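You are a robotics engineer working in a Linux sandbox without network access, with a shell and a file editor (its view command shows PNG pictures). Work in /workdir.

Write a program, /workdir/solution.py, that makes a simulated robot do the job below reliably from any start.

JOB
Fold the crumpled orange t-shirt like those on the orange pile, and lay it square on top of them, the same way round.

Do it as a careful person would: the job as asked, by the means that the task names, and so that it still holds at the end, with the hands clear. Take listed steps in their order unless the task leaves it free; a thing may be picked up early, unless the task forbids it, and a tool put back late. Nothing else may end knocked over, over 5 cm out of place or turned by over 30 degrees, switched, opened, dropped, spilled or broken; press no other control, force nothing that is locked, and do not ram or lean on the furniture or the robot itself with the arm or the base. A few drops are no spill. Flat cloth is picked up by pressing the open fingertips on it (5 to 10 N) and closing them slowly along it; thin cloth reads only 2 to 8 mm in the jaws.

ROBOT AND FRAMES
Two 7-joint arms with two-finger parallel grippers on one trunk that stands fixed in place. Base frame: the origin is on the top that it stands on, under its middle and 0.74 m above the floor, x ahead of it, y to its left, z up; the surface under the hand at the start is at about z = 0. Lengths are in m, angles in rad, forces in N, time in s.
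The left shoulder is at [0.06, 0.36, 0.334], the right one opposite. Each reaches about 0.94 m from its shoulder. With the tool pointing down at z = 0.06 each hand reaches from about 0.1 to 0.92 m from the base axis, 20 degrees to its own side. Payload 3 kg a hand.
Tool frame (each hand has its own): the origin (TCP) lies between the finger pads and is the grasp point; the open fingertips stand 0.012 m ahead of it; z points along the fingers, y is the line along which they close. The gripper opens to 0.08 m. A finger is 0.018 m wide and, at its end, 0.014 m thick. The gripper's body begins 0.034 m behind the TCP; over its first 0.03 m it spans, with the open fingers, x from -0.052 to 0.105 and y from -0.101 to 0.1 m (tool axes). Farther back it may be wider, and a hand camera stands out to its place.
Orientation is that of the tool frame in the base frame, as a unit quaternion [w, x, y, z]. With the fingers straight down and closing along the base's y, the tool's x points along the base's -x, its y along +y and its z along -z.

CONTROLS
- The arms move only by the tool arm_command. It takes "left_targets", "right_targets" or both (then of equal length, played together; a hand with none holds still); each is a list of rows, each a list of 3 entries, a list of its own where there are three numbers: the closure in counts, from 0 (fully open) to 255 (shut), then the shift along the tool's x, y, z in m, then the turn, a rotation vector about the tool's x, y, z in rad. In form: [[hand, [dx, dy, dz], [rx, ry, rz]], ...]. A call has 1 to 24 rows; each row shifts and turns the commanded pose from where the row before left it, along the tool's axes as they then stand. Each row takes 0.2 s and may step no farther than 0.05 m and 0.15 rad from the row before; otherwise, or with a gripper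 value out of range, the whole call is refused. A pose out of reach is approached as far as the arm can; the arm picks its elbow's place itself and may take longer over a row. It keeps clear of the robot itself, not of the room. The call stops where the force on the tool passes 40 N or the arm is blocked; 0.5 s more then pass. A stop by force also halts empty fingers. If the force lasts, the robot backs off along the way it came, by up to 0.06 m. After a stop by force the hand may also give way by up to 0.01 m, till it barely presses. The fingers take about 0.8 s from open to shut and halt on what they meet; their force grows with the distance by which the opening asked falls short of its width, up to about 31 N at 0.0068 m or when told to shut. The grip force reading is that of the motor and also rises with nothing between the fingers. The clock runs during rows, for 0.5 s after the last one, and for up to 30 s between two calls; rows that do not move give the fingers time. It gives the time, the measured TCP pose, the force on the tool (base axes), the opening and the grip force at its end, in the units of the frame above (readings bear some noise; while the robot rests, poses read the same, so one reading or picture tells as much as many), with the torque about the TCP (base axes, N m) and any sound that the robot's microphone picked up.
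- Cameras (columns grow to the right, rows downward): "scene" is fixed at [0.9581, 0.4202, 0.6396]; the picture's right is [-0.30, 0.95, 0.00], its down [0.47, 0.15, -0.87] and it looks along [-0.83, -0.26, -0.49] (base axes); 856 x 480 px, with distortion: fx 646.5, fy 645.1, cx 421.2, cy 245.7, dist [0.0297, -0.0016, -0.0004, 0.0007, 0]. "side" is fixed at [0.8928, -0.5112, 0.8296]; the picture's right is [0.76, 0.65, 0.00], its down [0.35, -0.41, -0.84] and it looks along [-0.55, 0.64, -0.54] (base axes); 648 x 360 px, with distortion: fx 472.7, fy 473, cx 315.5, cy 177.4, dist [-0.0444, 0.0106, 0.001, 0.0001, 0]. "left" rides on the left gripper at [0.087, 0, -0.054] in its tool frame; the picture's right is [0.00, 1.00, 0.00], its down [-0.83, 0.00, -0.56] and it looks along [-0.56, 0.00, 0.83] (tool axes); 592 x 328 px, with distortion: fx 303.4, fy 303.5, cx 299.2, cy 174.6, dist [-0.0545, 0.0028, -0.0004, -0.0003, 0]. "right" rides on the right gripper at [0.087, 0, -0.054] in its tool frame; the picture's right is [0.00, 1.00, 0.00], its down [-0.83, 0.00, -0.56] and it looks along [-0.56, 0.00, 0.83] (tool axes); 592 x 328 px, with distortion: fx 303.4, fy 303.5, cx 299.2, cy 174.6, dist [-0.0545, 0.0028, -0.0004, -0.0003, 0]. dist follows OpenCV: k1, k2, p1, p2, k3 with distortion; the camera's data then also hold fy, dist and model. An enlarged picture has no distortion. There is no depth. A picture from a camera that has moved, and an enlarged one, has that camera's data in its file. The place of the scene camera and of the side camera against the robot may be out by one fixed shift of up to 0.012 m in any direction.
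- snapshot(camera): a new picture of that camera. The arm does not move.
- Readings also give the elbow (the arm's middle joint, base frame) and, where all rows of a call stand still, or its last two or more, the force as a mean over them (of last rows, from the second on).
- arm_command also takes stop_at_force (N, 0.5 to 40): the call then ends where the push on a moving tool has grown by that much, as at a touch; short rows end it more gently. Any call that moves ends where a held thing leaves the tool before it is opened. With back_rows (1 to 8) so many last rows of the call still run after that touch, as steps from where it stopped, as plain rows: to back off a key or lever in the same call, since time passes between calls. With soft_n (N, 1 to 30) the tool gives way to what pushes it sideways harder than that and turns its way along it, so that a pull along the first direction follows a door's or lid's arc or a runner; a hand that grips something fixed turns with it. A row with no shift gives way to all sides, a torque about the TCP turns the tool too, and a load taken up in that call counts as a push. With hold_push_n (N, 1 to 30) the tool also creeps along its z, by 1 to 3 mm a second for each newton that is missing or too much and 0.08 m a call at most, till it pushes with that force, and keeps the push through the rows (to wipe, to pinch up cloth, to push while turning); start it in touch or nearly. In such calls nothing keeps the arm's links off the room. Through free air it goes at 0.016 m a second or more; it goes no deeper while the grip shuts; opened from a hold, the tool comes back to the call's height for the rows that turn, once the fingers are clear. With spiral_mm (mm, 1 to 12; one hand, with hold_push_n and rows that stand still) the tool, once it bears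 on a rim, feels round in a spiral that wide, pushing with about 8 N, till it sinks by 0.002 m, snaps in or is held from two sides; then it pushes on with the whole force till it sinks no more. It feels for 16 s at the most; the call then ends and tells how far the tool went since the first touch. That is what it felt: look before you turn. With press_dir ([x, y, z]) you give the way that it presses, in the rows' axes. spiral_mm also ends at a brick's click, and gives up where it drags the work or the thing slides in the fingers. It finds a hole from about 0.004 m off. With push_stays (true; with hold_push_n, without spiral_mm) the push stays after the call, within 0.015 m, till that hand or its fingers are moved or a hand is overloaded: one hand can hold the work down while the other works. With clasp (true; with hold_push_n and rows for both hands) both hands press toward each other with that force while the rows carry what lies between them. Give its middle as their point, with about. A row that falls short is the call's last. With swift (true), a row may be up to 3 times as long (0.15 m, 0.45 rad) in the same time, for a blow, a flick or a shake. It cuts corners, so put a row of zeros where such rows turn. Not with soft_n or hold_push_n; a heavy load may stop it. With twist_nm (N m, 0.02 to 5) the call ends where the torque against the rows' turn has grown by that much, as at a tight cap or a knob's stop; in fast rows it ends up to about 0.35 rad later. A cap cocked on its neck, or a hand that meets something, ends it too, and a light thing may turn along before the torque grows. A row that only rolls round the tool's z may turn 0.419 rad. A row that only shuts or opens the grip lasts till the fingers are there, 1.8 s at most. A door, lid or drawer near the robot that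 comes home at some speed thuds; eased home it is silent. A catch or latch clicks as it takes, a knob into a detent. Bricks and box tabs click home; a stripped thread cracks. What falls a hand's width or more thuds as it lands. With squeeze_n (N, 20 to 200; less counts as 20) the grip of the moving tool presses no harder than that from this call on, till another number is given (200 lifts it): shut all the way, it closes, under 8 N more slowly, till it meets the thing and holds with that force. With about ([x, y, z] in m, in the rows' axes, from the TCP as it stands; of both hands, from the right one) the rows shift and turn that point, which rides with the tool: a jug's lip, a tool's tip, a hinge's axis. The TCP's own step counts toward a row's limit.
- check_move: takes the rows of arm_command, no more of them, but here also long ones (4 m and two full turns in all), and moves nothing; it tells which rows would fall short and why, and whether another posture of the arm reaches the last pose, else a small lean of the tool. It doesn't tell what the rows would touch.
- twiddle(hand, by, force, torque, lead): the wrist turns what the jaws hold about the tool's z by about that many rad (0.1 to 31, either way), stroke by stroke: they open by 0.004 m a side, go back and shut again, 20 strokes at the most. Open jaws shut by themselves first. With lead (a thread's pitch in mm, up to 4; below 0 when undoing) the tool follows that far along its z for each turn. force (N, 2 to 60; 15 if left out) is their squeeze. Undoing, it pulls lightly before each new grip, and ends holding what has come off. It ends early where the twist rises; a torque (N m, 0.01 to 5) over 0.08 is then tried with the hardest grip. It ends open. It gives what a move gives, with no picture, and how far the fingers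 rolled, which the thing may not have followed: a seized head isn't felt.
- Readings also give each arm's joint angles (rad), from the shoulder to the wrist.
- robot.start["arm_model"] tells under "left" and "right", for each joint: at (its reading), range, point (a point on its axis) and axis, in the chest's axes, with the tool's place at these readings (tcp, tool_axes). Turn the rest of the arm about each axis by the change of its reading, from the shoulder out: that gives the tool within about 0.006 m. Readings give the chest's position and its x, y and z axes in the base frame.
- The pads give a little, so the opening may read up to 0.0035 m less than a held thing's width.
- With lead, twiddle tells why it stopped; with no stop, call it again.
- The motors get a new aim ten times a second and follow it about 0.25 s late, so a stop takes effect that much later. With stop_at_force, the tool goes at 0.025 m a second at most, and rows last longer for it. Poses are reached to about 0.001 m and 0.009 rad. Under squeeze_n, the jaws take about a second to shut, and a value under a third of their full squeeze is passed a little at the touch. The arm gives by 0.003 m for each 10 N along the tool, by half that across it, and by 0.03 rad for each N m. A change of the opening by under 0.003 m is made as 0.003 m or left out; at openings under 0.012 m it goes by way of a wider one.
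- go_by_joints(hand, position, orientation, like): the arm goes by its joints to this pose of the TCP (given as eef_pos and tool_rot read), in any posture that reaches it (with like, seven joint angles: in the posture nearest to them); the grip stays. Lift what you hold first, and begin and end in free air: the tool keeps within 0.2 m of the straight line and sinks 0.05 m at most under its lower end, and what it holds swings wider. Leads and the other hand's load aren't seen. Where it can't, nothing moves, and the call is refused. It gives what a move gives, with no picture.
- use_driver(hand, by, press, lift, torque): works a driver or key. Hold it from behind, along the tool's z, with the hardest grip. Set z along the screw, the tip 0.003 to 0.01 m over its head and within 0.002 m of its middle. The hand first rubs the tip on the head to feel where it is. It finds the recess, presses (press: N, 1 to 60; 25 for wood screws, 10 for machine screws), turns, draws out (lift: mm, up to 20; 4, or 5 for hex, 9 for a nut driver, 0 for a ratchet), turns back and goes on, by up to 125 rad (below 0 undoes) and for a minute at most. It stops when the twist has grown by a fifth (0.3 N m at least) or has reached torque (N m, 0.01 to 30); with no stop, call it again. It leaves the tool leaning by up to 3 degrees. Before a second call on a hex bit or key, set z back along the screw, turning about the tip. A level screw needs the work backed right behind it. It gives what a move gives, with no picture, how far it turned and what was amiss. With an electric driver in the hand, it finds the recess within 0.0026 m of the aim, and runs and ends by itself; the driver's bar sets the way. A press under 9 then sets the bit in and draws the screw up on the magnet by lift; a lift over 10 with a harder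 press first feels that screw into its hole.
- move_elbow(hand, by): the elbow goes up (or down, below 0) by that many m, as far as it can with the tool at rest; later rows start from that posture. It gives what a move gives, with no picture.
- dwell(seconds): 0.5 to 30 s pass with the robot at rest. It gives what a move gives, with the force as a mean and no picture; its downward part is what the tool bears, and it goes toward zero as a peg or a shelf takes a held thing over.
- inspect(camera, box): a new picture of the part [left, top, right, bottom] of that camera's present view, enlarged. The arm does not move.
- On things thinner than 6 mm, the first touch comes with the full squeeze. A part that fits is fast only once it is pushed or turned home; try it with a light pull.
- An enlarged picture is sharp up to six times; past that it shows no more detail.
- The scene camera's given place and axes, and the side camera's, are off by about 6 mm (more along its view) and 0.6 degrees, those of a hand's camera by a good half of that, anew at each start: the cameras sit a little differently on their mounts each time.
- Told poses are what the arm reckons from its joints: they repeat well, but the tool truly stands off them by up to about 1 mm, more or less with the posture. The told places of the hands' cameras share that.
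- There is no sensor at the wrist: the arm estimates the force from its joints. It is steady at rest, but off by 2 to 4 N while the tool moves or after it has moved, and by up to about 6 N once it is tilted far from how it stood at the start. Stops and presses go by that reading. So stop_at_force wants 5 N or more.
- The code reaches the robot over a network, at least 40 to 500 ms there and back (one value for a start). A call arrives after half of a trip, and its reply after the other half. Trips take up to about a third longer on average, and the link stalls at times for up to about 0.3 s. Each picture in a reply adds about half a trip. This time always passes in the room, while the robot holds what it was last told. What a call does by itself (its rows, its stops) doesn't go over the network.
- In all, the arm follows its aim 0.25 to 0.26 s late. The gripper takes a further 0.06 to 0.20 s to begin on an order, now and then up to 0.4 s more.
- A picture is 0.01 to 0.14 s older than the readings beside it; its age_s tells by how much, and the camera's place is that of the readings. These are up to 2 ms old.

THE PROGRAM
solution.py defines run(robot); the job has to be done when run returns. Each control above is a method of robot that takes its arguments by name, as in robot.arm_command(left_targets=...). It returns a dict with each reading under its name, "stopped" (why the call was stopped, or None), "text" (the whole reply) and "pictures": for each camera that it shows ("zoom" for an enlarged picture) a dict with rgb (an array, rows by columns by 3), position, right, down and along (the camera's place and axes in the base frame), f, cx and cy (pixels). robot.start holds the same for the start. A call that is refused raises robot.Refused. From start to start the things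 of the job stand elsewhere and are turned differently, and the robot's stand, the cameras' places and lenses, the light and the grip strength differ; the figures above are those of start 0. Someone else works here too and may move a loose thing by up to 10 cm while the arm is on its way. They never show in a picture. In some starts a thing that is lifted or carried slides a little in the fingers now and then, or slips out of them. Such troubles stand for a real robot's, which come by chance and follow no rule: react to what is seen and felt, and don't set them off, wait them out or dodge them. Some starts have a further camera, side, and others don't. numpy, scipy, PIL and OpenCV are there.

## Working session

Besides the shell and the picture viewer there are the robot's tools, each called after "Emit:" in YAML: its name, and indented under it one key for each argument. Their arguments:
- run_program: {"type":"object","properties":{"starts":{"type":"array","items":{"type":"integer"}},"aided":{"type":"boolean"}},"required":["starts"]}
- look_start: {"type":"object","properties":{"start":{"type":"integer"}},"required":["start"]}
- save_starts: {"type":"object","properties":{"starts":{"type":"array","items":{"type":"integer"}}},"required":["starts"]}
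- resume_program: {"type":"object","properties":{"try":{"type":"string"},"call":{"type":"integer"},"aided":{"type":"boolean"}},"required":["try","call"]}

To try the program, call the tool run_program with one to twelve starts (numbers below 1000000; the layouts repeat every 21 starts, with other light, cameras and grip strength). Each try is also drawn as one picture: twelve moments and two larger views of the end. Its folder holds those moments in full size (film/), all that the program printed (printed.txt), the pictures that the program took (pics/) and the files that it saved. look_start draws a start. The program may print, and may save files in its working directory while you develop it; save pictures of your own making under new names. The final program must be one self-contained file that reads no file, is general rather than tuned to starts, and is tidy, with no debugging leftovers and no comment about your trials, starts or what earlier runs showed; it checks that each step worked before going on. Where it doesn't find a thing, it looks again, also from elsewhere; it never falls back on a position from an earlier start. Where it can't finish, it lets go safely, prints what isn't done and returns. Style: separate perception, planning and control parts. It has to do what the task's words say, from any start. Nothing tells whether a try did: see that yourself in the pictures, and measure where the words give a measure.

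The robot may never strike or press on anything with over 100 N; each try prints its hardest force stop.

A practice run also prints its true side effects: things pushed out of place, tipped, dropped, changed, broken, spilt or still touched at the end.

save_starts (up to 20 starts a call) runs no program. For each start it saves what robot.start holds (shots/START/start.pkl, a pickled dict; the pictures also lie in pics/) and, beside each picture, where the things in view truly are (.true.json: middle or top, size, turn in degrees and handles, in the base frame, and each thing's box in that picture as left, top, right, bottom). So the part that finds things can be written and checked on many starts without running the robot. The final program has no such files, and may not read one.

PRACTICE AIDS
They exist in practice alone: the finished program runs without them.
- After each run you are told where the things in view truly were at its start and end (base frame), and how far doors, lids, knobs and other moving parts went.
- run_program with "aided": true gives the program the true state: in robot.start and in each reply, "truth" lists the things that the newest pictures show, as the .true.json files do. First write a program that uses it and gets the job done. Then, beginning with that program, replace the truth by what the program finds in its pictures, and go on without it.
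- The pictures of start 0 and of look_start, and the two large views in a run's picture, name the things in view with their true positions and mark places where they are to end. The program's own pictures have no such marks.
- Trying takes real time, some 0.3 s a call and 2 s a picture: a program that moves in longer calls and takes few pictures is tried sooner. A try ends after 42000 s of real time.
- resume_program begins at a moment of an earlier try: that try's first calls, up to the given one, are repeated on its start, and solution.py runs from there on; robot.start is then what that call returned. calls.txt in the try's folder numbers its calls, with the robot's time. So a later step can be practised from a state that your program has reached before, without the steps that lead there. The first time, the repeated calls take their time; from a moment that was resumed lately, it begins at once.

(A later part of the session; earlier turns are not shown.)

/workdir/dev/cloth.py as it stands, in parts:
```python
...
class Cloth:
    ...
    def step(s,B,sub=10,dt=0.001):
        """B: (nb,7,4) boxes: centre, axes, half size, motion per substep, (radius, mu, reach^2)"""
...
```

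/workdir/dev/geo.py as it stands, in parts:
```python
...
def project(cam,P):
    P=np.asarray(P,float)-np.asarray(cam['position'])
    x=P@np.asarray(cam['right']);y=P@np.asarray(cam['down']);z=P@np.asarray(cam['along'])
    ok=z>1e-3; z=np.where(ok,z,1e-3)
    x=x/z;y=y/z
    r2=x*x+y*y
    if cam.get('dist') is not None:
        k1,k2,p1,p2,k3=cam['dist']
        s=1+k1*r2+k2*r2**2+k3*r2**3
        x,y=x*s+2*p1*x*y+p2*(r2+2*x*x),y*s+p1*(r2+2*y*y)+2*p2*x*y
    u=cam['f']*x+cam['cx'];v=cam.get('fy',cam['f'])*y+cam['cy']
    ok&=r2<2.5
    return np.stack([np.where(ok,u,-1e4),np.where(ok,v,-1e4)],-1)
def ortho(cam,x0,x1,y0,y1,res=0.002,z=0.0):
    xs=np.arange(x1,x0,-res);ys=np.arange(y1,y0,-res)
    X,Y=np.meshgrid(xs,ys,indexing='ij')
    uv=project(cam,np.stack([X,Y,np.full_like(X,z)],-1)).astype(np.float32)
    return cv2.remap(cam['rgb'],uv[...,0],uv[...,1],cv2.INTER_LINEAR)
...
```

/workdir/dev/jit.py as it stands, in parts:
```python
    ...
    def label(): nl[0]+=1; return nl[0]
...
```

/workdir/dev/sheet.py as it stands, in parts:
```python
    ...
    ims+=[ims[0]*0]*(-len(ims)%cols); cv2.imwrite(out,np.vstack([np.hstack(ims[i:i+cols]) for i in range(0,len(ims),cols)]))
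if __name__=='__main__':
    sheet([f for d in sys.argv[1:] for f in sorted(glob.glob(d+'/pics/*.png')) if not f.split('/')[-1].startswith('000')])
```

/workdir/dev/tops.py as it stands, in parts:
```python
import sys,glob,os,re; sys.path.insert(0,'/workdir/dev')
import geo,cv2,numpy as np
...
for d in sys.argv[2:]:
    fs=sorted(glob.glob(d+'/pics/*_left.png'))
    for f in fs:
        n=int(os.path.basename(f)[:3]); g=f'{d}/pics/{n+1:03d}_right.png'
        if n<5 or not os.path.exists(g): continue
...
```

```bash
mkdir -p /workdir/src; cd /workdir; cat > src/a_head.py <<'E'
"""Fold a crumpled t-shirt like those on its pile and lay it on top of them.

The shirt is hung up until two far corners are in the hands, then laid down again and again
by a pair of its corners until it lies flat and face down. Its sides are folded in, its hem is
folded up to the collar, and the packet is turned over onto the pile.

Parts: perception (pictures to outlines), planning (outlines to routes of the hands),
control (routes to robot calls) and the job, which looks after every step.
"""
from dataclasses import dataclass, field

import cv2
import numpy as np
from scipy import ndimage
from scipy.spatial.transform import Rotation

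SIDES = ('left', 'right')
SIGN = {'left': 1.0, 'right': -1.0}
AHEAD = np.array([1.0, 0.0])
LEFTWARD = np.array([0.0, 1.0])

# Half of the shirt's pattern: across from its middle and up from its hem, in m.
PATTERN = {'hem': (0.175, 0.0), 'armpit': (0.175, 0.275), 'cuff': (0.214, 0.263),
           'sleeve': (0.268, 0.353), 'shoulder': (0.160, 0.428), 'neck': (0.056, 0.475),
           'neckline': (0.025, 0.456)}
LENGTH = PATTERN['neck'][1]
PRINT_CENTRE = np.array([0.0, 0.297])
PRINT_RADIUS = 0.043


def unit(vector):
    return vector / max(np.linalg.norm(vector), 1e-9)


def heading(vector):
    return np.arctan2(vector[1], vector[0])


def direction(angle):
    return np.stack([np.cos(angle), np.sin(angle)], -1)


def turned(points, angle):
    """Points of the plane, turned about the origin."""
    cos, sin = np.cos(angle), np.sin(angle)
    x, y = points[..., 0], points[..., 1]
    return np.stack([cos * x - sin * y, sin * x + cos * y], -1)


def wrapped(angle):
    return (angle + np.pi) % (2 * np.pi) - np.pi


def minimise(residuals, starts, probe, rounds):
    """Damped least squares from many starts at once. Gives the results and their costs.

    residuals maps (..., n) to (..., m); probe holds a small step for each of the n unknowns.
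    """
    best, count = np.array(starts, float), len(probe)
    offsets = np.vstack([np.zeros(count), np.diag(probe)])
    for _ in range(rounds):
        values = residuals(best[:, None] + offsets)
        slope = values[:, 1:] - values[:, :1]
        curvature, gradient = slope @ slope.swapaxes(1, 2), slope @ values[:, 0, :, None]
        ridge = curvature.trace(axis1=1, axis2=2)[:, None, None] / count * np.eye(count)
        steps = [-share * np.linalg.solve(curvature + damping * ridge + 1e-12 * np.eye(count),
                                          gradient)[..., 0] * probe
                 for damping, share in ((1e-5, 1.0), (1e-5, 0.4), (0.01, 1.0), (0.3, 1.0))]
        trials = best[:, None] + np.stack([np.zeros_like(best)] + steps, 1)
        costs = (residuals(trials) ** 2).sum(-1)
        best = trials[np.arange(len(best)), costs.argmin(1)]
        if (costs.min(1) > 0.98 * costs[:, 0]).all():
            break
    return best, costs.min(1)


E
cat > src/b_percept.py <<'E'
# ======================================================================== perception

CELL = 0.002
TABLE_ORIGIN = np.array([0.07, -0.75])
TABLE_CELLS = np.moveaxis(np.indices((400, 790)), 0, -1) * CELL + TABLE_ORIGIN
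CLOTH_HEIGHT = 0.005
PILE_HEIGHT = 0.04


def signed_distance(mask):
    """Distance of each cell from the mask's edge in m, below zero inside."""
    mask = mask.astype(np.uint8)
    inside, outside = (cv2.distanceTransform(m, cv2.DIST_L2, 5) for m in (mask, 1 - mask))
    return (np.minimum(outside, 1e3) - np.minimum(inside, 1e3) + mask - 0.5) * CELL


class Region:
    """A connected area of a level plane, given as a mask of cells."""

    def __init__(self, mask, origin=TABLE_ORIGIN):
        self.mask, self.origin = mask, origin
        self.points = np.argwhere(mask) * CELL + origin
        self.area = len(self.points) * CELL ** 2
        self.centre = self.points.mean(0)
        contours = cv2.findContours(mask.astype(np.uint8), cv2.RETR_EXTERNAL, cv2.CHAIN_APPROX_NONE)[0]
        self.outline = max(contours, key=len)[:, 0, ::-1] * CELL + origin
        self._distance = signed_distance(mask)

    def distance(self, points):
        cells = np.moveaxis((np.asarray(points) - self.origin) / CELL, -1, 0)
        flat = ndimage.map_coordinates(self._distance, cells.reshape(2, -1), order=1, mode='nearest')
        return flat.reshape(cells.shape[1:])

    def samples(self, count):
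        return self.outline[np.linspace(0, len(self.outline), count, endpoint=False).astype(int)]

    def inward(self, point, radius=0.04):
        """The way into the area from a point of its outline."""
        near = self.points[np.linalg.norm(self.points - point, axis=1) < radius]
        return unit(near.mean(0) - point)

    def farthest(self, way):
        """The point of the outline that lies farthest along a way."""
        reach = self.outline @ way
        end = self.outline[reach > reach.max() - 0.006]
        return end[np.linalg.norm(end - end.mean(0), axis=1).argmin()]

    def corner_near(self, point, spread):
        """The corner of the outline that best matches an expected one, and its bluntness (0..1)."""
        size = round(0.025 / CELL)
        disc = cv2.getStructuringElement(cv2.MORPH_ELLIPSE, (2 * size + 1, 2 * size + 1))
        filled = cv2.filter2D(self.mask.astype(np.float32), -1, disc / disc.sum())
        blunt = 2 * filled[tuple(np.round((self.outline - self.origin) / CELL).astype(int).T)]
        best = np.argmin(blunt + 0.2 * (np.linalg.norm(self.outline - point, axis=1) / spread) ** 2)
        return self.outline[best], blunt[best]


def pattern_region():
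    half = np.array(list(PATTERN.values()))
    origin = np.array([-0.6, -0.4])
    polygon = (np.vstack([half, half[::-1] * [-1, 1]]) - origin) / CELL
    mask = np.zeros((600, 640), np.uint8)
    cv2.fillPoly(mask, [np.round(polygon[:, ::-1]).astype(np.int32)], 1)
    return Region(mask > 0, origin)


SHIRT = pattern_region()


def project(picture, points):
    """Pixels of points of the base frame; those behind or far beside the camera lie outside."""
    offset = points - picture['position']
    depth = np.maximum(offset @ picture['along'], 1e-6)
    plane = np.stack([offset @ picture['right'], offset @ picture['down']], -1) / depth[..., None]
    radius2 = (plane ** 2).sum(-1, keepdims=True)
    k1, k2 = picture['dist'][:2]
    pixels = picture['f'] * plane * (1 + k1 * radius2 + k2 * radius2 ** 2) + [picture['cx'], picture['cy']]
    return np.where(radius2 < 2.0, pixels, -1e3).astype(np.float32)


def classify(picture):
    """Three masks of a hand camera's picture: orange, the print's teal, and not hidden by fingers."""
    red, green, blue = np.moveaxis(cv2.GaussianBlur(picture['rgb'], (0, 0), 0.7) + 2.0, -1, 0)
    orange = (red > 1.45 * green) & (red > 1.9 * blue) & (green > 0.95 * blue) & (red > 35)
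    teal = (blue > 1.3 * red) & (green > 1.25 * red) & (abs(green - blue) < 0.25 * green) & (green > 30)
    rows, columns = np.indices(orange.shape)
    fingers = ((rows - picture['cy'] > 0.30 * picture['f'])
               & (abs(columns - picture['cx']) > 0.26 * picture['f']))
    return np.dstack([orange, teal, ~fingers]).astype(np.float32)


class View:
    """What the hand cameras see of the table, drawn onto level planes."""

    def __init__(self, pictures):
        self.cameras = [(picture, classify(picture)) for picture in pictures]

    def plane(self, height):
        """Masks of orange and of teal at a height. An edge lies midway between the cameras' edges."""
        points = np.dstack([TABLE_CELLS, np.full(TABLE_CELLS.shape[:2], height)])
        orange, teal = 0.0, 0.0
        for picture, masks in self.cameras:
            drawn = cv2.remap(masks, project(picture, points), None, cv2.INTER_LINEAR) > 0.5
            trust = np.clip(-signed_distance(drawn[..., 2]), 0, 0.03)
            orange += trust * np.clip(signed_distance(drawn[..., 0]), -0.015, 0.015)
            teal += trust * np.clip(signed_distance(drawn[..., 1]), -0.015, 0.015)
        return orange < 0, teal < 0

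    def garments(self, height):
        """The orange things at a height, largest first, each with the teal points of its print."""
        orange, teal = self.plane(height)
        teal &= signed_distance(orange) < 0.05
        printed = ndimage.binary_closing(orange | teal, iterations=round(0.01 / CELL))
        cloth = ndimage.binary_fill_holes(orange | printed & (signed_distance(teal) < 0.02))
        labels, count = ndimage.label(ndimage.binary_opening(cloth))
        masks = [labels == label for label in 1 + np.argsort(-np.bincount(labels.ravel())[1:])[:min(count, 5)]]
        return [(Region(mask), TABLE_CELLS[mask & teal]) for mask in masks if mask.sum() * CELL ** 2 > 0.003]


@dataclass
class Box:
    """A rectangle of the plane: its middle, the heading of its length, its length and width."""
    centre: np.ndarray
    angle: float
    size: np.ndarray

    @classmethod
    def around(cls, points, angle, trim=0.0):
        """The rectangle at a heading round points; trim is the share that may stick out at each edge."""
        low, high = np.quantile(turned(points, -angle), [trim, 1 - trim], axis=0)
        return cls(turned((low + high) / 2, angle), angle, (high - low) / (1 - 2 * trim))

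    def point(self, along, across):
        return self.centre + turned(np.array([along, across]), self.angle)

    def distance(self, points):
        excess = abs(turned(points - self.centre, -self.angle)) - self.size / 2
        return np.linalg.norm(np.maximum(excess, 0), axis=-1) + np.minimum(excess.max(-1), 0)


def square_heading(points, near):
    """The heading, within 45 degrees of a given one, of the smallest rectangle round points."""
    angle = np.radians(cv2.minAreaRect(points.astype(np.float32))[2])
    return near + wrapped(4 * (angle - near)) / 4


def find_pile(view):
    """The pile's top, headed from the collar to the fold, and the middle of its print; or None."""
    footprint = [region.mask for region, _ in view.garments(CLOTH_HEIGHT)]
    for region, teal in view.garments(PILE_HEIGHT):
        hull = cv2.convexHull(region.points.astype(np.float32))
        if len(teal) * CELL ** 2 < 0.002 or region.area < 0.88 * cv2.contourArea(hull) or not footprint:
            continue
        points = TABLE_CELLS[region.mask & np.any(footprint, axis=0)]
        box = Box.around(points, square_heading(points, heading(teal.mean(0) - points.mean(0))))
        if (abs(box.size - [LENGTH / 2, 0.22]) < 0.045).all() and region.area > 0.8 * box.size.prod():
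            return box, teal.mean(0)
    return None


def find_shirt(view, pile):
    """The cloth that lies beside the pile and the teal points of its print; or None."""
    found = []
    for region, teal in view.garments(CLOTH_HEIGHT):
        if pile.distance(region.points).min() < 0:
            labels, count = ndimage.label(region.mask & (pile.distance(TABLE_CELLS) > 0.03))
            sizes = np.bincount(labels.ravel())[1:]
            if not count or sizes.max() * CELL ** 2 < 0.004:
                continue
            region = Region(labels == 1 + sizes.argmax())
            teal = teal[pile.distance(teal) > 0.03]
        found.append((region, teal))
    return max(found, key=lambda item: item[0].area, default=None)


def creased(lie, points):
    """Where points of the pattern lie on the table.

    A lie is (x, y, turn, angle, offset, loss): the pose of the pattern, the line along which a
    part of it is turned over, and the width of cloth that is rolled up in that crease.
    """
    x, y, turn, angle, offset, loss = np.moveaxis(lie[..., None], -2, 0)
    normal = direction(angle)
    beyond = np.maximum((points * normal).sum(-1) - offset, 0)
    moved = points - normal * np.maximum(2 * beyond - loss, beyond)[..., None]
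    return turned(moved, turn) + np.stack([x, y], -1)


def layers(lie, points):
    """The two points of the pattern's plane under each point of the table, and how far that is past the crease."""
    x, y, turn, angle, offset, loss = np.moveaxis(lie[..., None], -2, 0)
    normal = direction(angle)
    lower = turned(points - np.stack([x, y], -1), -turn)
    beyond = (lower * normal).sum(-1) - offset
    return lower, lower + normal * (loss - 2 * beyond)[..., None], beyond


def outline_errors(lie, region, count=110):
    """How far the seen outline is from the lie's, and how far the lie's sticks out of the seen one."""
    lower, upper, beyond = layers(lie, region.samples(count))
    seen = np.maximum(np.minimum(SHIRT.distance(lower), SHIRT.distance(upper)), beyond)
    return np.concatenate([seen, np.maximum(region.distance(creased(lie, SHIRT.samples(count))), 0)], -1)


def fit_lie(region, creases):
    """The lie that best explains an outline, starting from creases given as (angle, offset, loss)."""
    def residuals(lie):
        errors = outline_errors(lie, region) / 0.01
        loss = np.concatenate([(lie[..., 5:] - 0.03) / 0.03, np.minimum(lie[..., 5:], 0) / 0.002], -1)
        return np.concatenate([errors / (1 + errors ** 2) ** 0.25, loss], -1)

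    starts = np.array([(0, 0, turn, *crease) for crease in creases
                       for turn in np.arange(24) * np.pi / 12])
    middle = creased(starts, SHIRT.samples(60))
    starts[:, :2] = region.samples(60).mean(0) - middle.mean(1)
    starts = starts[np.argsort((residuals(starts) ** 2).sum(-1))[:48]]
    lies, costs = minimise(residuals, starts, np.array([1, 1, 4, 4, 1, 1]) * 1e-3, rounds=14)
    return lies[costs.argmin()]


@dataclass
class Corner:
    """A corner of the shirt: where it is, the way into the cloth, and whether it can be taken alone."""
    point: np.ndarray
    inward: np.ndarray
    free: bool


class Shirt:
    """The shirt as it lies: its pattern fitted to its outline, flat or with one crease."""
    NO_CREASE = [(0.0, 1.0, 0.03)]
    CREASES = [(angle, SHIRT.centre @ direction(angle) + offset, 0.03)
               for angle in np.linspace(-np.pi / 2, np.pi / 2, 13) for offset in np.arange(-0.18, 0.2, 0.04)]

    def __init__(self, region, teal):
        self.region = region
        self.lie = fit_lie(region, self.NO_CREASE)
        self.flat_errors = abs(outline_errors(self.lie, region))
        self.spread = self.flat_errors.mean() < 0.007 and self.flat_errors.max() < 0.05
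        if not self.spread:
            self.lie = fit_lie(region, self.CREASES)
        self.misfit = abs(outline_errors(self.lie, region)).mean()
        self.left = self._left_sign(teal)

    def point(self, across, up):
        return creased(self.lie, np.array([[across, up]]))[0]

    def _mixed(self, points):
        """Whether two distant parts of the pattern lie on each other at these points."""
        lower, upper, _ = layers(self.lie, points)
        return ((np.maximum(SHIRT.distance(lower), SHIRT.distance(upper)) < 0)
                & (np.linalg.norm(lower - upper, axis=-1) > 0.11))

    def _left_sign(self, teal):
        """The sign of the pattern's across on the wearer's left; 0 where the print would be covered."""
        ring = PRINT_CENTRE + PRINT_RADIUS * direction(np.arange(12) * np.pi / 6)
        shown = len(teal) * CELL ** 2 > 0.0003
        if not shown and self._mixed(creased(self.lie, ring)).mean() > 0.5:
            return 0
        turned_over = PRINT_CENTRE @ direction(self.lie[3]) > self.lie[4] + self.lie[5] / 2
        return 1 if shown != turned_over else -1

    def corner(self, name, sign):
        expected = self.point(*(np.array(PATTERN[name]) * [sign, 1]))
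        point, blunt = self.region.corner_near(expected, spread=0.035)
        inward = self.region.inward(point)
        under_fingers = point + turned(inward * 0.025, np.array([-0.5, 0.0, 0.5]))
        free = (blunt < 0.8 and np.linalg.norm(point - expected) < 0.075
                and not self._mixed(np.vstack([expected, under_fingers])).any())
        return Corner(point, inward, free)


E
cat > dev/tp.py <<'E'
import sys,glob,os,re,time; sys.path.insert(0,'/workdir/dev')
import geo
exec(open('/workdir/src/a_head.py').read()+open('/workdir/src/b_percept.py').read())
def load(f):
    c=geo.load(f); return {k:(np.array(v) if isinstance(v,list) else v) for k,v in c.items()}
BOX=(0.1,0.8,-0.45,0.45)
def px(p,box=BOX): return (int((box[3]-p[1])/0.002),int((box[1]-p[0])/0.002))
def draw(pics,S=None,pile=None,box=BOX,label=''):
    A,B=geo.ortho(pics[0],*box,res=0.002,z=.005),geo.ortho(pics[1],*box,res=0.002,z=.005); w=A.shape[1]//2; im=np.ascontiguousarray(np.hstack([A[:,:w],B[:,w:]]))
    if pile is not None: cv2.polylines(im,[np.array([px(pile.point(a*pile.size[0]/2,b*pile.size[1]/2),box) for a,b in((1,1),(1,-1),(-1,-1),(-1,1))])],True,(0,255,255),1)
    if S is not None:
        cv2.polylines(im,[np.array([px(p,box) for p in creased(S.lie,SHIRT.samples(300))])],True,(0,0,255),1)
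        for name in('hem','sleeve'):
            for sg in(1,-1):
                c=S.corner(name,sg); col=(0,255,0) if c.free else (255,0,0); cv2.circle(im,px(c.point,box),4,col,1); cv2.putText(im,name[0]+('?' if not S.left else 'L' if sg==S.left else 'R'),px(c.point-c.inward*.03,box),0,.45,col,1)
        label+=' mis %.1f fl %.1f/%.0f loss %.0f A %.2f'%(S.misfit*1e3,S.flat_errors.mean()*1e3,S.flat_errors.max()*1e3,S.lie[5]*1e3,S.region.area/SHIRT.area)
    cv2.putText(im,label,(4,14),0,0.45,(255,255,255),1); return im
def sheet(ims,f,n=4):
    ims=ims+[ims[0]*0]*(-len(ims)%n); cv2.imwrite(f,np.vstack([np.hstack(ims[i:i+n]) for i in range(0,len(ims),n)])[:,:,::-1])
def looks(d):
    for f in sorted(glob.glob(d+'/pics/*_left.png')):
        n=int(os.path.basename(f)[:3]); g=f'{d}/pics/{n+1:03d}_right.png'
        if n and os.path.exists(g):
            p=[load(f),load(g)]
            if min(c['position'][2] for c in p)>0.5: yield n,p
if __name__=='__main__':
    ims=[]
    for d in sys.argv[2:]:
        pile=None
        for n,pics in looks(d):
            t=time.time(); v=View(pics); r=find_pile(v); pile=r[0] if r else pile; t1=time.time()
            sh=find_shirt(v,pile or Box(np.array([.35,.6]),0,np.array([.25,.25]))); t2=time.time(); S=Shirt(*sh) if sh else None
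            print(d[-8:],n,r and (r[0].centre.round(3),round(np.degrees(r[0].angle),1),r[0].size.round(3)),'%.2f %.2f %.2f'%(t1-t,t2-t1,time.time()-t2))
            if sh and sh[0].area>.035 or not sh: ims.append(draw(pics,S,pile,label=f'{d.split("start")[-1][-3:]}/{n}'))
    sheet(ims,sys.argv[1])
E
python3 dev/tp.py /tmp/tops.png runs/005_*
```

```text
5_start0 2 None 0.42 0.21 0.46
5_start0 34 None 0.70 0.25 0.82
5_start0 48 None 0.41 0.20 0.69
_start14 2 None 0.39 0.24 0.56<string>:231: RuntimeWarning: Mean of empty slice.
numpy/_core/_methods.py:136: RuntimeWarning: invalid value encountered in divide
  ret = um.true_divide(
Traceback (most recent call last):
  File "/workdir/dev/tp.py", line 31, in <module>
    t=time.time(); v=View(pics); r=find_pile(v); pile=r[0] if r else pile; t1=time.time()
                                   ~~~~~~~~~^^^
  File "<string>", line 231, in find_pile
  File "<string>", line 206, in around
IndexError: index -1 is out of bounds for axis 0 with size 0
```

View /tmp/tops.png

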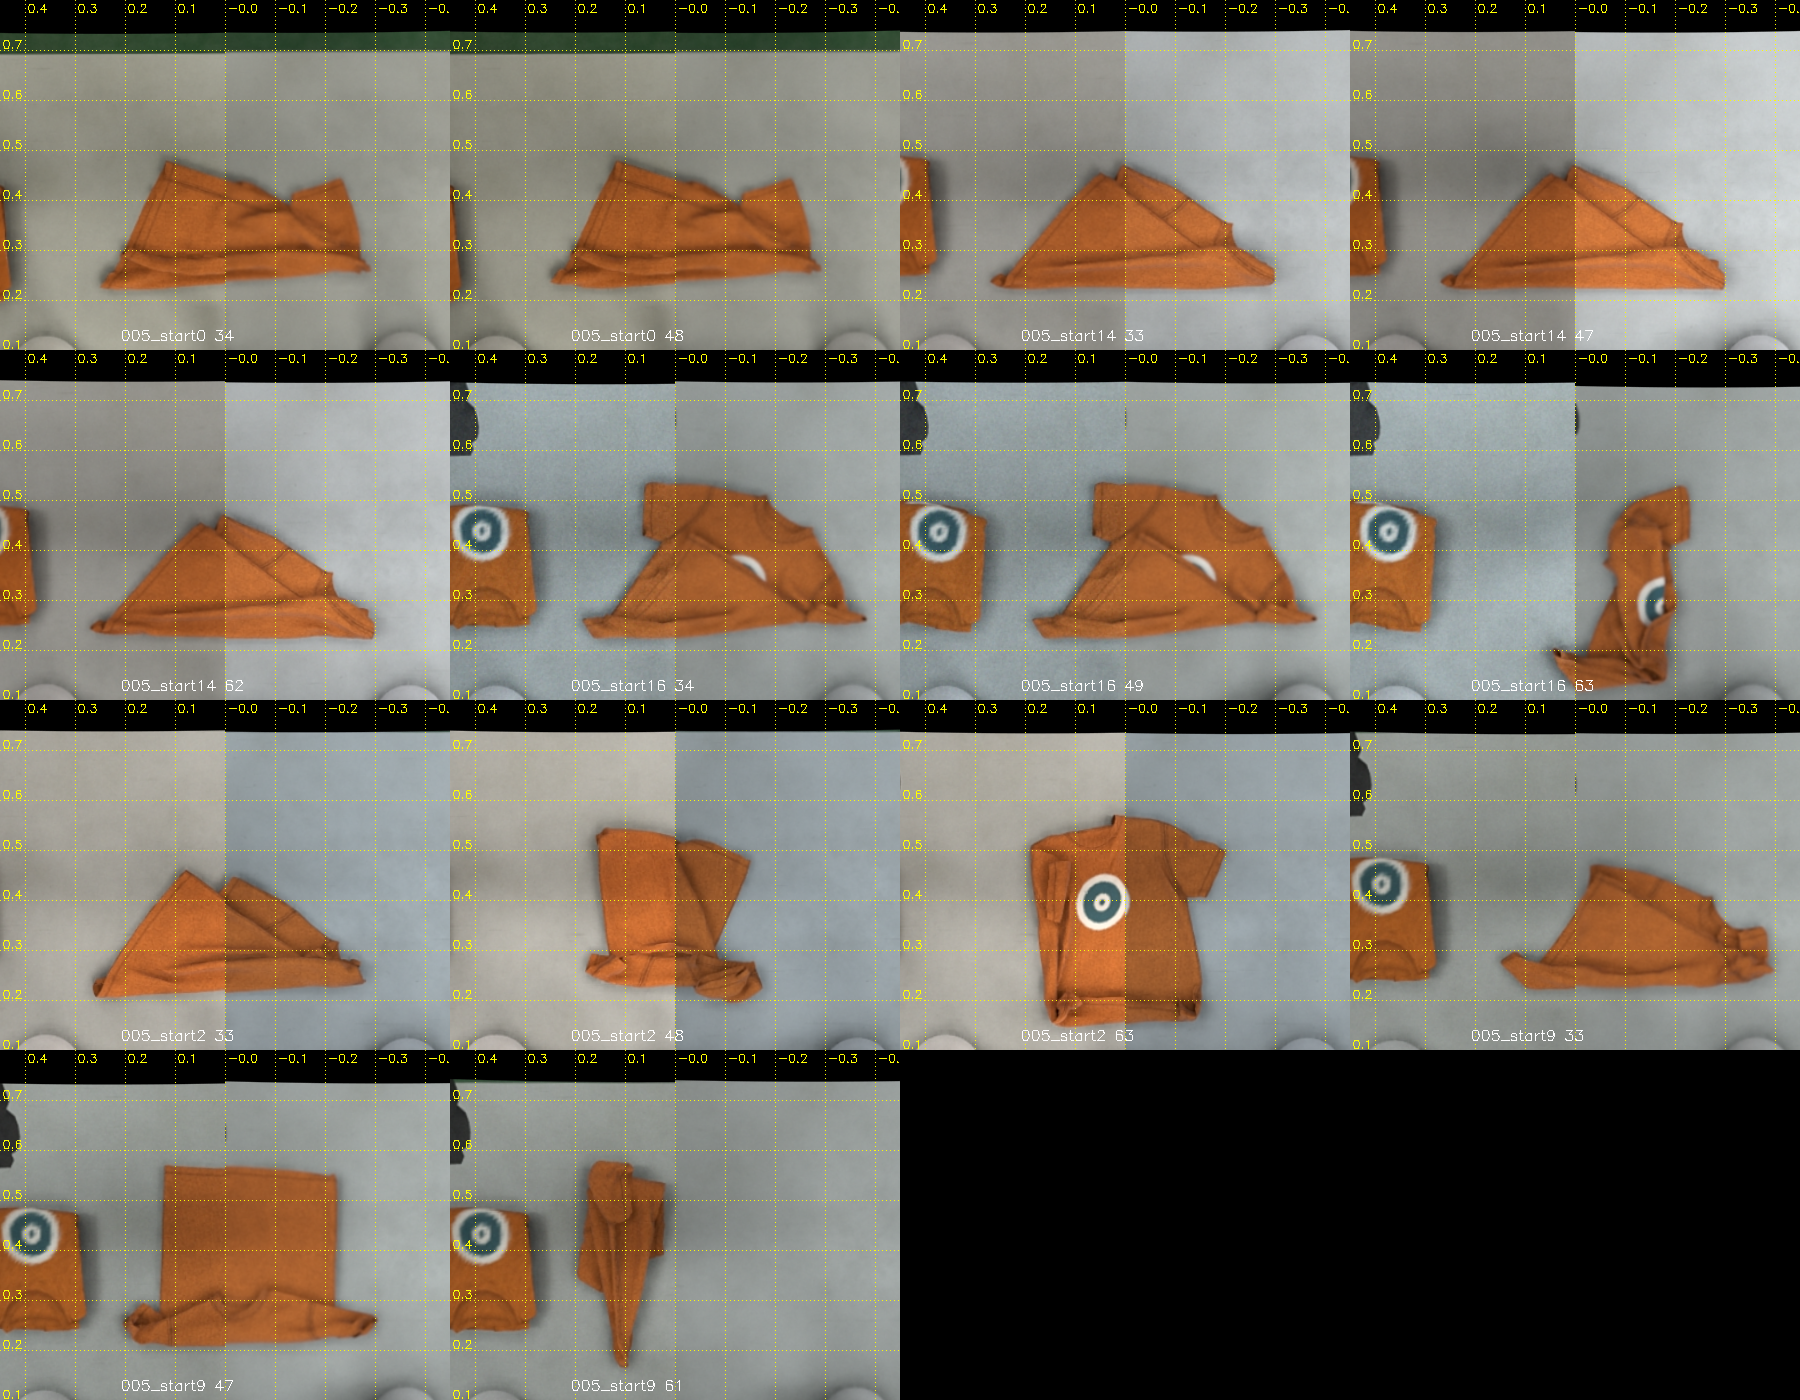

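```bash
cd /workdir; cat > /tmp/t1.py <<'E'
import sys; sys.path.insert(0,'/workdir/dev')
from tp import *
ims=[]
for d,k in(('005_start0',34),('005_start16',34),('005_start14',33),('005_start9',33)):
    for n,pics in looks('runs/'+d):
        if n!=k: continue
        v=View(pics); o,t=v.plane(0.04); im=geo.ortho(pics[0],0.07,0.87,-0.1,0.83,z=0.04); m=np.zeros(o.shape+(3,),np.uint8); m[o]=(200,100,0); m[t]=(0,200,200)
        for r,te in v.garments(0.04): 
            m[tuple(((r.outline-TABLE_ORIGIN)/CELL).round().astype(int).T)]=255; print(d,r.area,len(te)*CELL**2,cv2.contourArea(cv2.convexHull(r.points.astype(np.float32))))
        ims+=[im[:400,:465],m[::-1,::-1][:400,:465]]
sheet(ims,'/tmp/a.png')
E
python3 /tmp/t1.py
```

```text
005_start0 0.079332 0.0 0.08862399941480148
005_start0 0.035991999999999996 0.0 0.0461619996284246
005_start0 0.016524 0.00178 0.020119998318254506
005_start0 0.0036079999999999997 0.001844 0.003500000357627986
005_start16 0.093996 0.0 0.10791400109335221
005_start16 0.03394 0.0 0.04394599975132962
005_start16 0.01052 0.0 0.011006000590563003
005_start16 0.00416 0.002704 0.004113999418974501
005_start14 0.0713 0.0 0.07378200270853191
005_start14 0.035859999999999996 0.0 0.04607399720048866
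005_start14 0.012816 4.8e-05 0.016620000322460804
005_start14 0.0038239999999999997 0.002052 0.003797999628305515
005_start9 0.0713 0.0 0.08051800342944265
005_start9 0.03514 0.0 0.04538599958264844
005_start9 0.01034 0.0 0.010597996038615332
005_start9 0.004108 0.002412 0.004013999639511212
```

View /tmp/a.png

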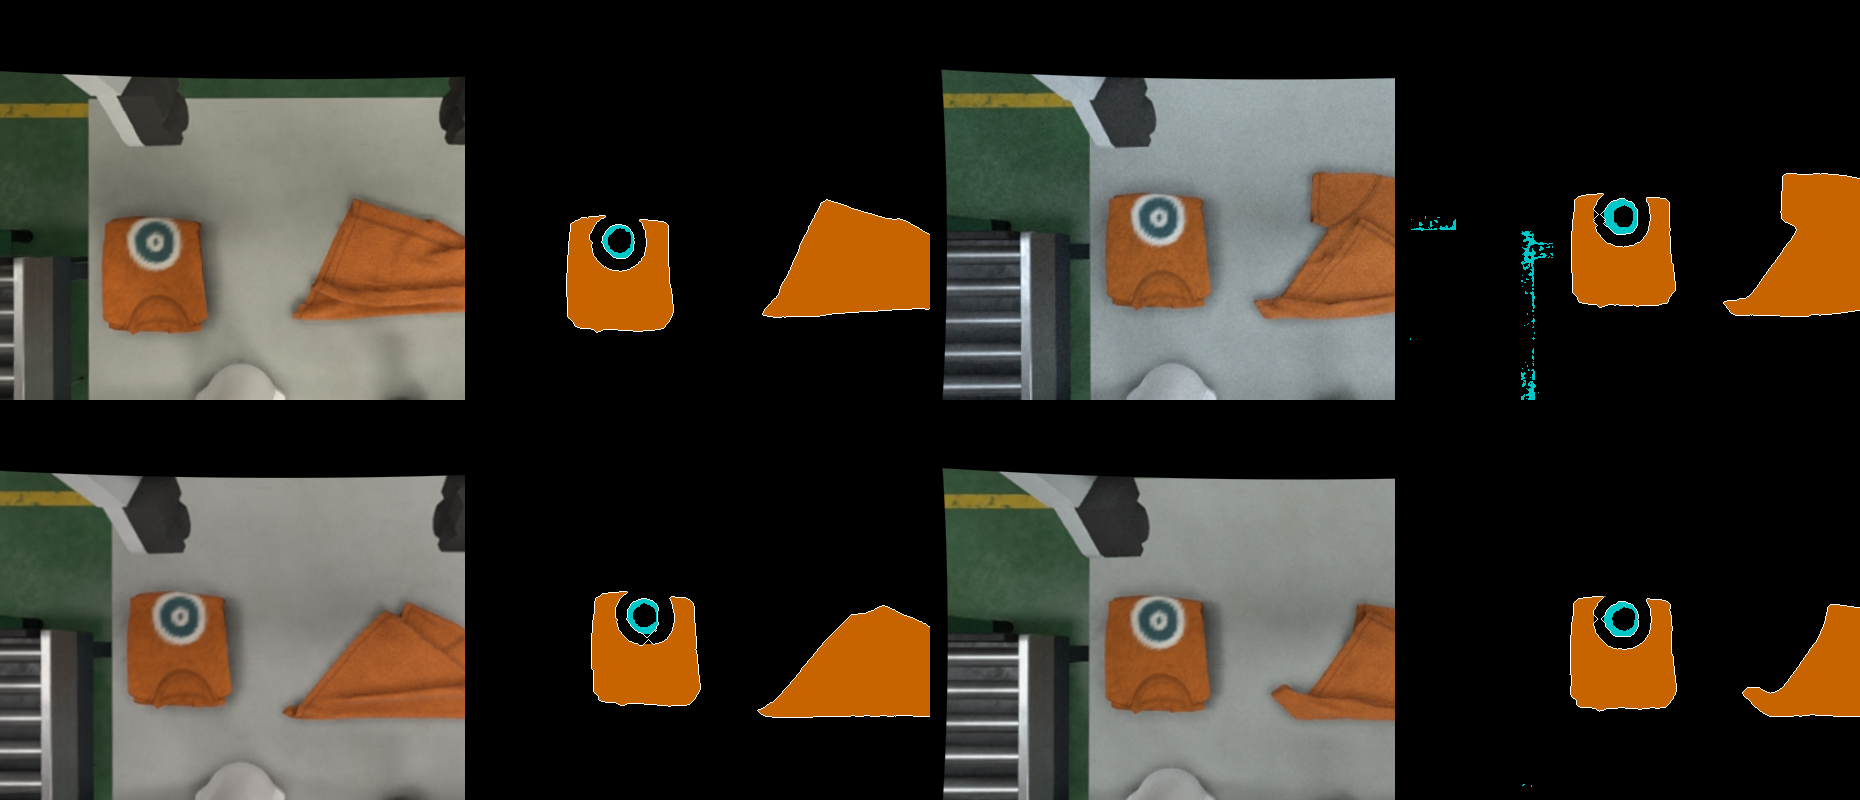

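```bash
cd /workdir; python3 - <<'E'
import re
s=open('src/b_percept.py').read()
a=s.index('    def garments(self, height):'); b=s.index('@dataclass\nclass Box')
s=s[:a]+'''    def garments(self, height):
        """The orange things at a height, largest first, each with the teal points of its print."""
        orange, teal = self.plane(height)
        found = []
        for mask in pieces(ndimage.binary_opening(orange), least=0.006):
            hull = cv2.convexHull(np.argwhere(mask)[:, ::-1].astype(np.int32))
            inside = cv2.fillConvexPoly(np.zeros(mask.shape, np.uint8), hull, 1) > 0
            printed = ndimage.binary_opening(teal & inside)
            mask = ndimage.binary_fill_holes(mask | inside & (signed_distance(printed) < 0.03))
            found.append((Region(mask), TABLE_CELLS[printed]))
        return found


'''+s[b:]
s=s.replace('''class Region:
''','''def pieces(mask, least):
    """The connected parts of a mask with at least so many square metres, largest first."""
    labels, _ = ndimage.label(mask)
    areas = np.bincount(labels.ravel())[1:] * CELL ** 2
    return [labels == 1 + index for index in np.argsort(-areas) if areas[index] >= least]


class Region:
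''')
a=s.index('def find_pile(view):'); b=s.index('def creased(')
s=s[:a]+'''def find_pile(view):
    """The pile's top, headed from the collar to the fold, and the middle of its print; or None."""
    footprint = np.any([region.mask for region, _ in view.garments(CLOTH_HEIGHT)], axis=0)
    for region, teal in view.garments(PILE_HEIGHT):
        points = TABLE_CELLS[region.mask & footprint]
        if len(teal) * CELL ** 2 < 0.001 or len(points) * CELL ** 2 < 0.03:
            continue
        box = Box.around(points, square_heading(points, heading(teal.mean(0) - points.mean(0))))
        if (abs(box.size - [LENGTH / 2, 0.22]) < 0.045).all() and region.area > 0.8 * box.size.prod():
            return box, teal.mean(0)
    return None


def find_shirt(view, pile):
    """The cloth that lies beside the pile and the teal points of its print; or None."""
    beside = pile.distance(TABLE_CELLS) > 0.03
    found = []
    for region, teal in view.garments(CLOTH_HEIGHT):
        if pile.distance(region.points).min() > 0:
            found.append((region, teal))
        else:
            found += [(Region(mask), teal[pile.distance(teal) > 0.03])
                      for mask in pieces(region.mask & beside, least=0.004)]
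    return max(found, key=lambda item: item[0].area, default=None)


'''+s[b:]
open('src/b_percept.py','w').write(s)
E
cat > /tmp/t1.py <<'E'
import sys; sys.path.insert(0,'/workdir/dev')
from tp import *
ims=[]
for d,k in(('005_start0',34),('005_start16',34),('005_start14',33)):
    for n,pics in looks('runs/'+d):
        if n!=k: continue
        v=View(pics)
        print([(r.centre.round(2),round(r.area,3)) for r,_ in v.garments(0.005)]); ims+=[p['rgb'] for p in pics]
sheet(ims,'/tmp/a.png',2)
E
python3 /tmp/t1.py; python3 dev/tp.py /tmp/tops.png runs/005_*
```

```text
[(array([ 0.33, -0.02]), 0.088), (array([0.32, 0.54]), 0.048), (array([ 0.11, -0.59]), 0.013)]
[(array([ 0.36, -0.1 ]), 0.104), (array([0.37, 0.39]), 0.045), (array([ 0.12, -0.7 ]), 0.01)]
[(array([ 0.32, -0.02]), 0.079), (array([0.37, 0.49]), 0.048), (array([ 0.13, -0.63]), 0.013)]
5_start0 2 (array([0.322, 0.531]), np.float64(2.2), array([0.234, 0.196])) 0.57 0.28 0.47
5_start0 34 (array([0.322, 0.531]), np.float64(1.3), array([0.234, 0.191])) 0.49 0.32 0.83
5_start0 48 (array([0.322, 0.528]), np.float64(0.0), array([0.232, 0.192])) 0.49 0.20 0.41
_start14 2 (array([0.371, 0.478]), np.float64(1.0), array([0.228, 0.205])) 0.76 0.50 0.53
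_start14 33 (array([0.371, 0.476]), np.float64(0.0), array([0.23, 0.2 ])) 0.48 0.26 0.66
_start14 47 (array([0.37 , 0.476]), np.float64(-0.0), array([0.228, 0.2  ])) 0.43 0.22 0.58
_start14 62 (array([0.371, 0.475]), np.float64(0.0), array([0.23 , 0.198])) 0.54 0.33 1.14
_start16 2 (array([0.37 , 0.384]), np.float64(1.5), array([0.226, 0.201])) 0.36 0.25 0.42
_start16 34 (array([0.369, 0.383]), np.float64(1.5), array([0.228, 0.189])) 0.52 0.31 0.82
_start16 49 (array([0.372, 0.395]), np.float64(-5.9), array([0.232, 0.209])) 0.49 0.28 0.71
_start16 63 (array([0.371, 0.396]), np.float64(-5.2), array([0.233, 0.208])) 0.50 0.36 0.67
_start18 2 (array([0.375, 0.376]), np.float64(-0.0), array([0.226, 0.204])) 0.54 0.30 0.57
5_start2 2 (array([0.371, 0.577]), np.float64(1.3), array([0.228, 0.194])) 0.50 0.23 0.62
5_start2 33 (array([0.37 , 0.576]), np.float64(-0.0), array([0.228, 0.192])) 0.47 0.28 0.65
5_start2 48 (array([0.371, 0.577]), np.float64(1.1), array([0.228, 0.192])) 0.52 0.29 0.69
5_start2 63 (array([0.37 , 0.577]), np.float64(-0.0), array([0.228, 0.194])) 0.66 0.28 0.56
5_start9 2 (array([0.365, 0.381]), np.float64(-0.0), array([0.226, 0.206])) 0.47 0.26 0.47
5_start9 33 (array([0.361, 0.381]), np.float64(0.0), array([0.23 , 0.194])) 0.54 0.29 0.76
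5_start9 47 (array([0.364, 0.384]), np.float64(2.5), array([0.23 , 0.193])) 0.49 0.29 0.76
5_start9 61 (array([0.364, 0.383]), np.float64(1.4), array([0.23 , 0.195])) 0.80 0.28 0.59
```

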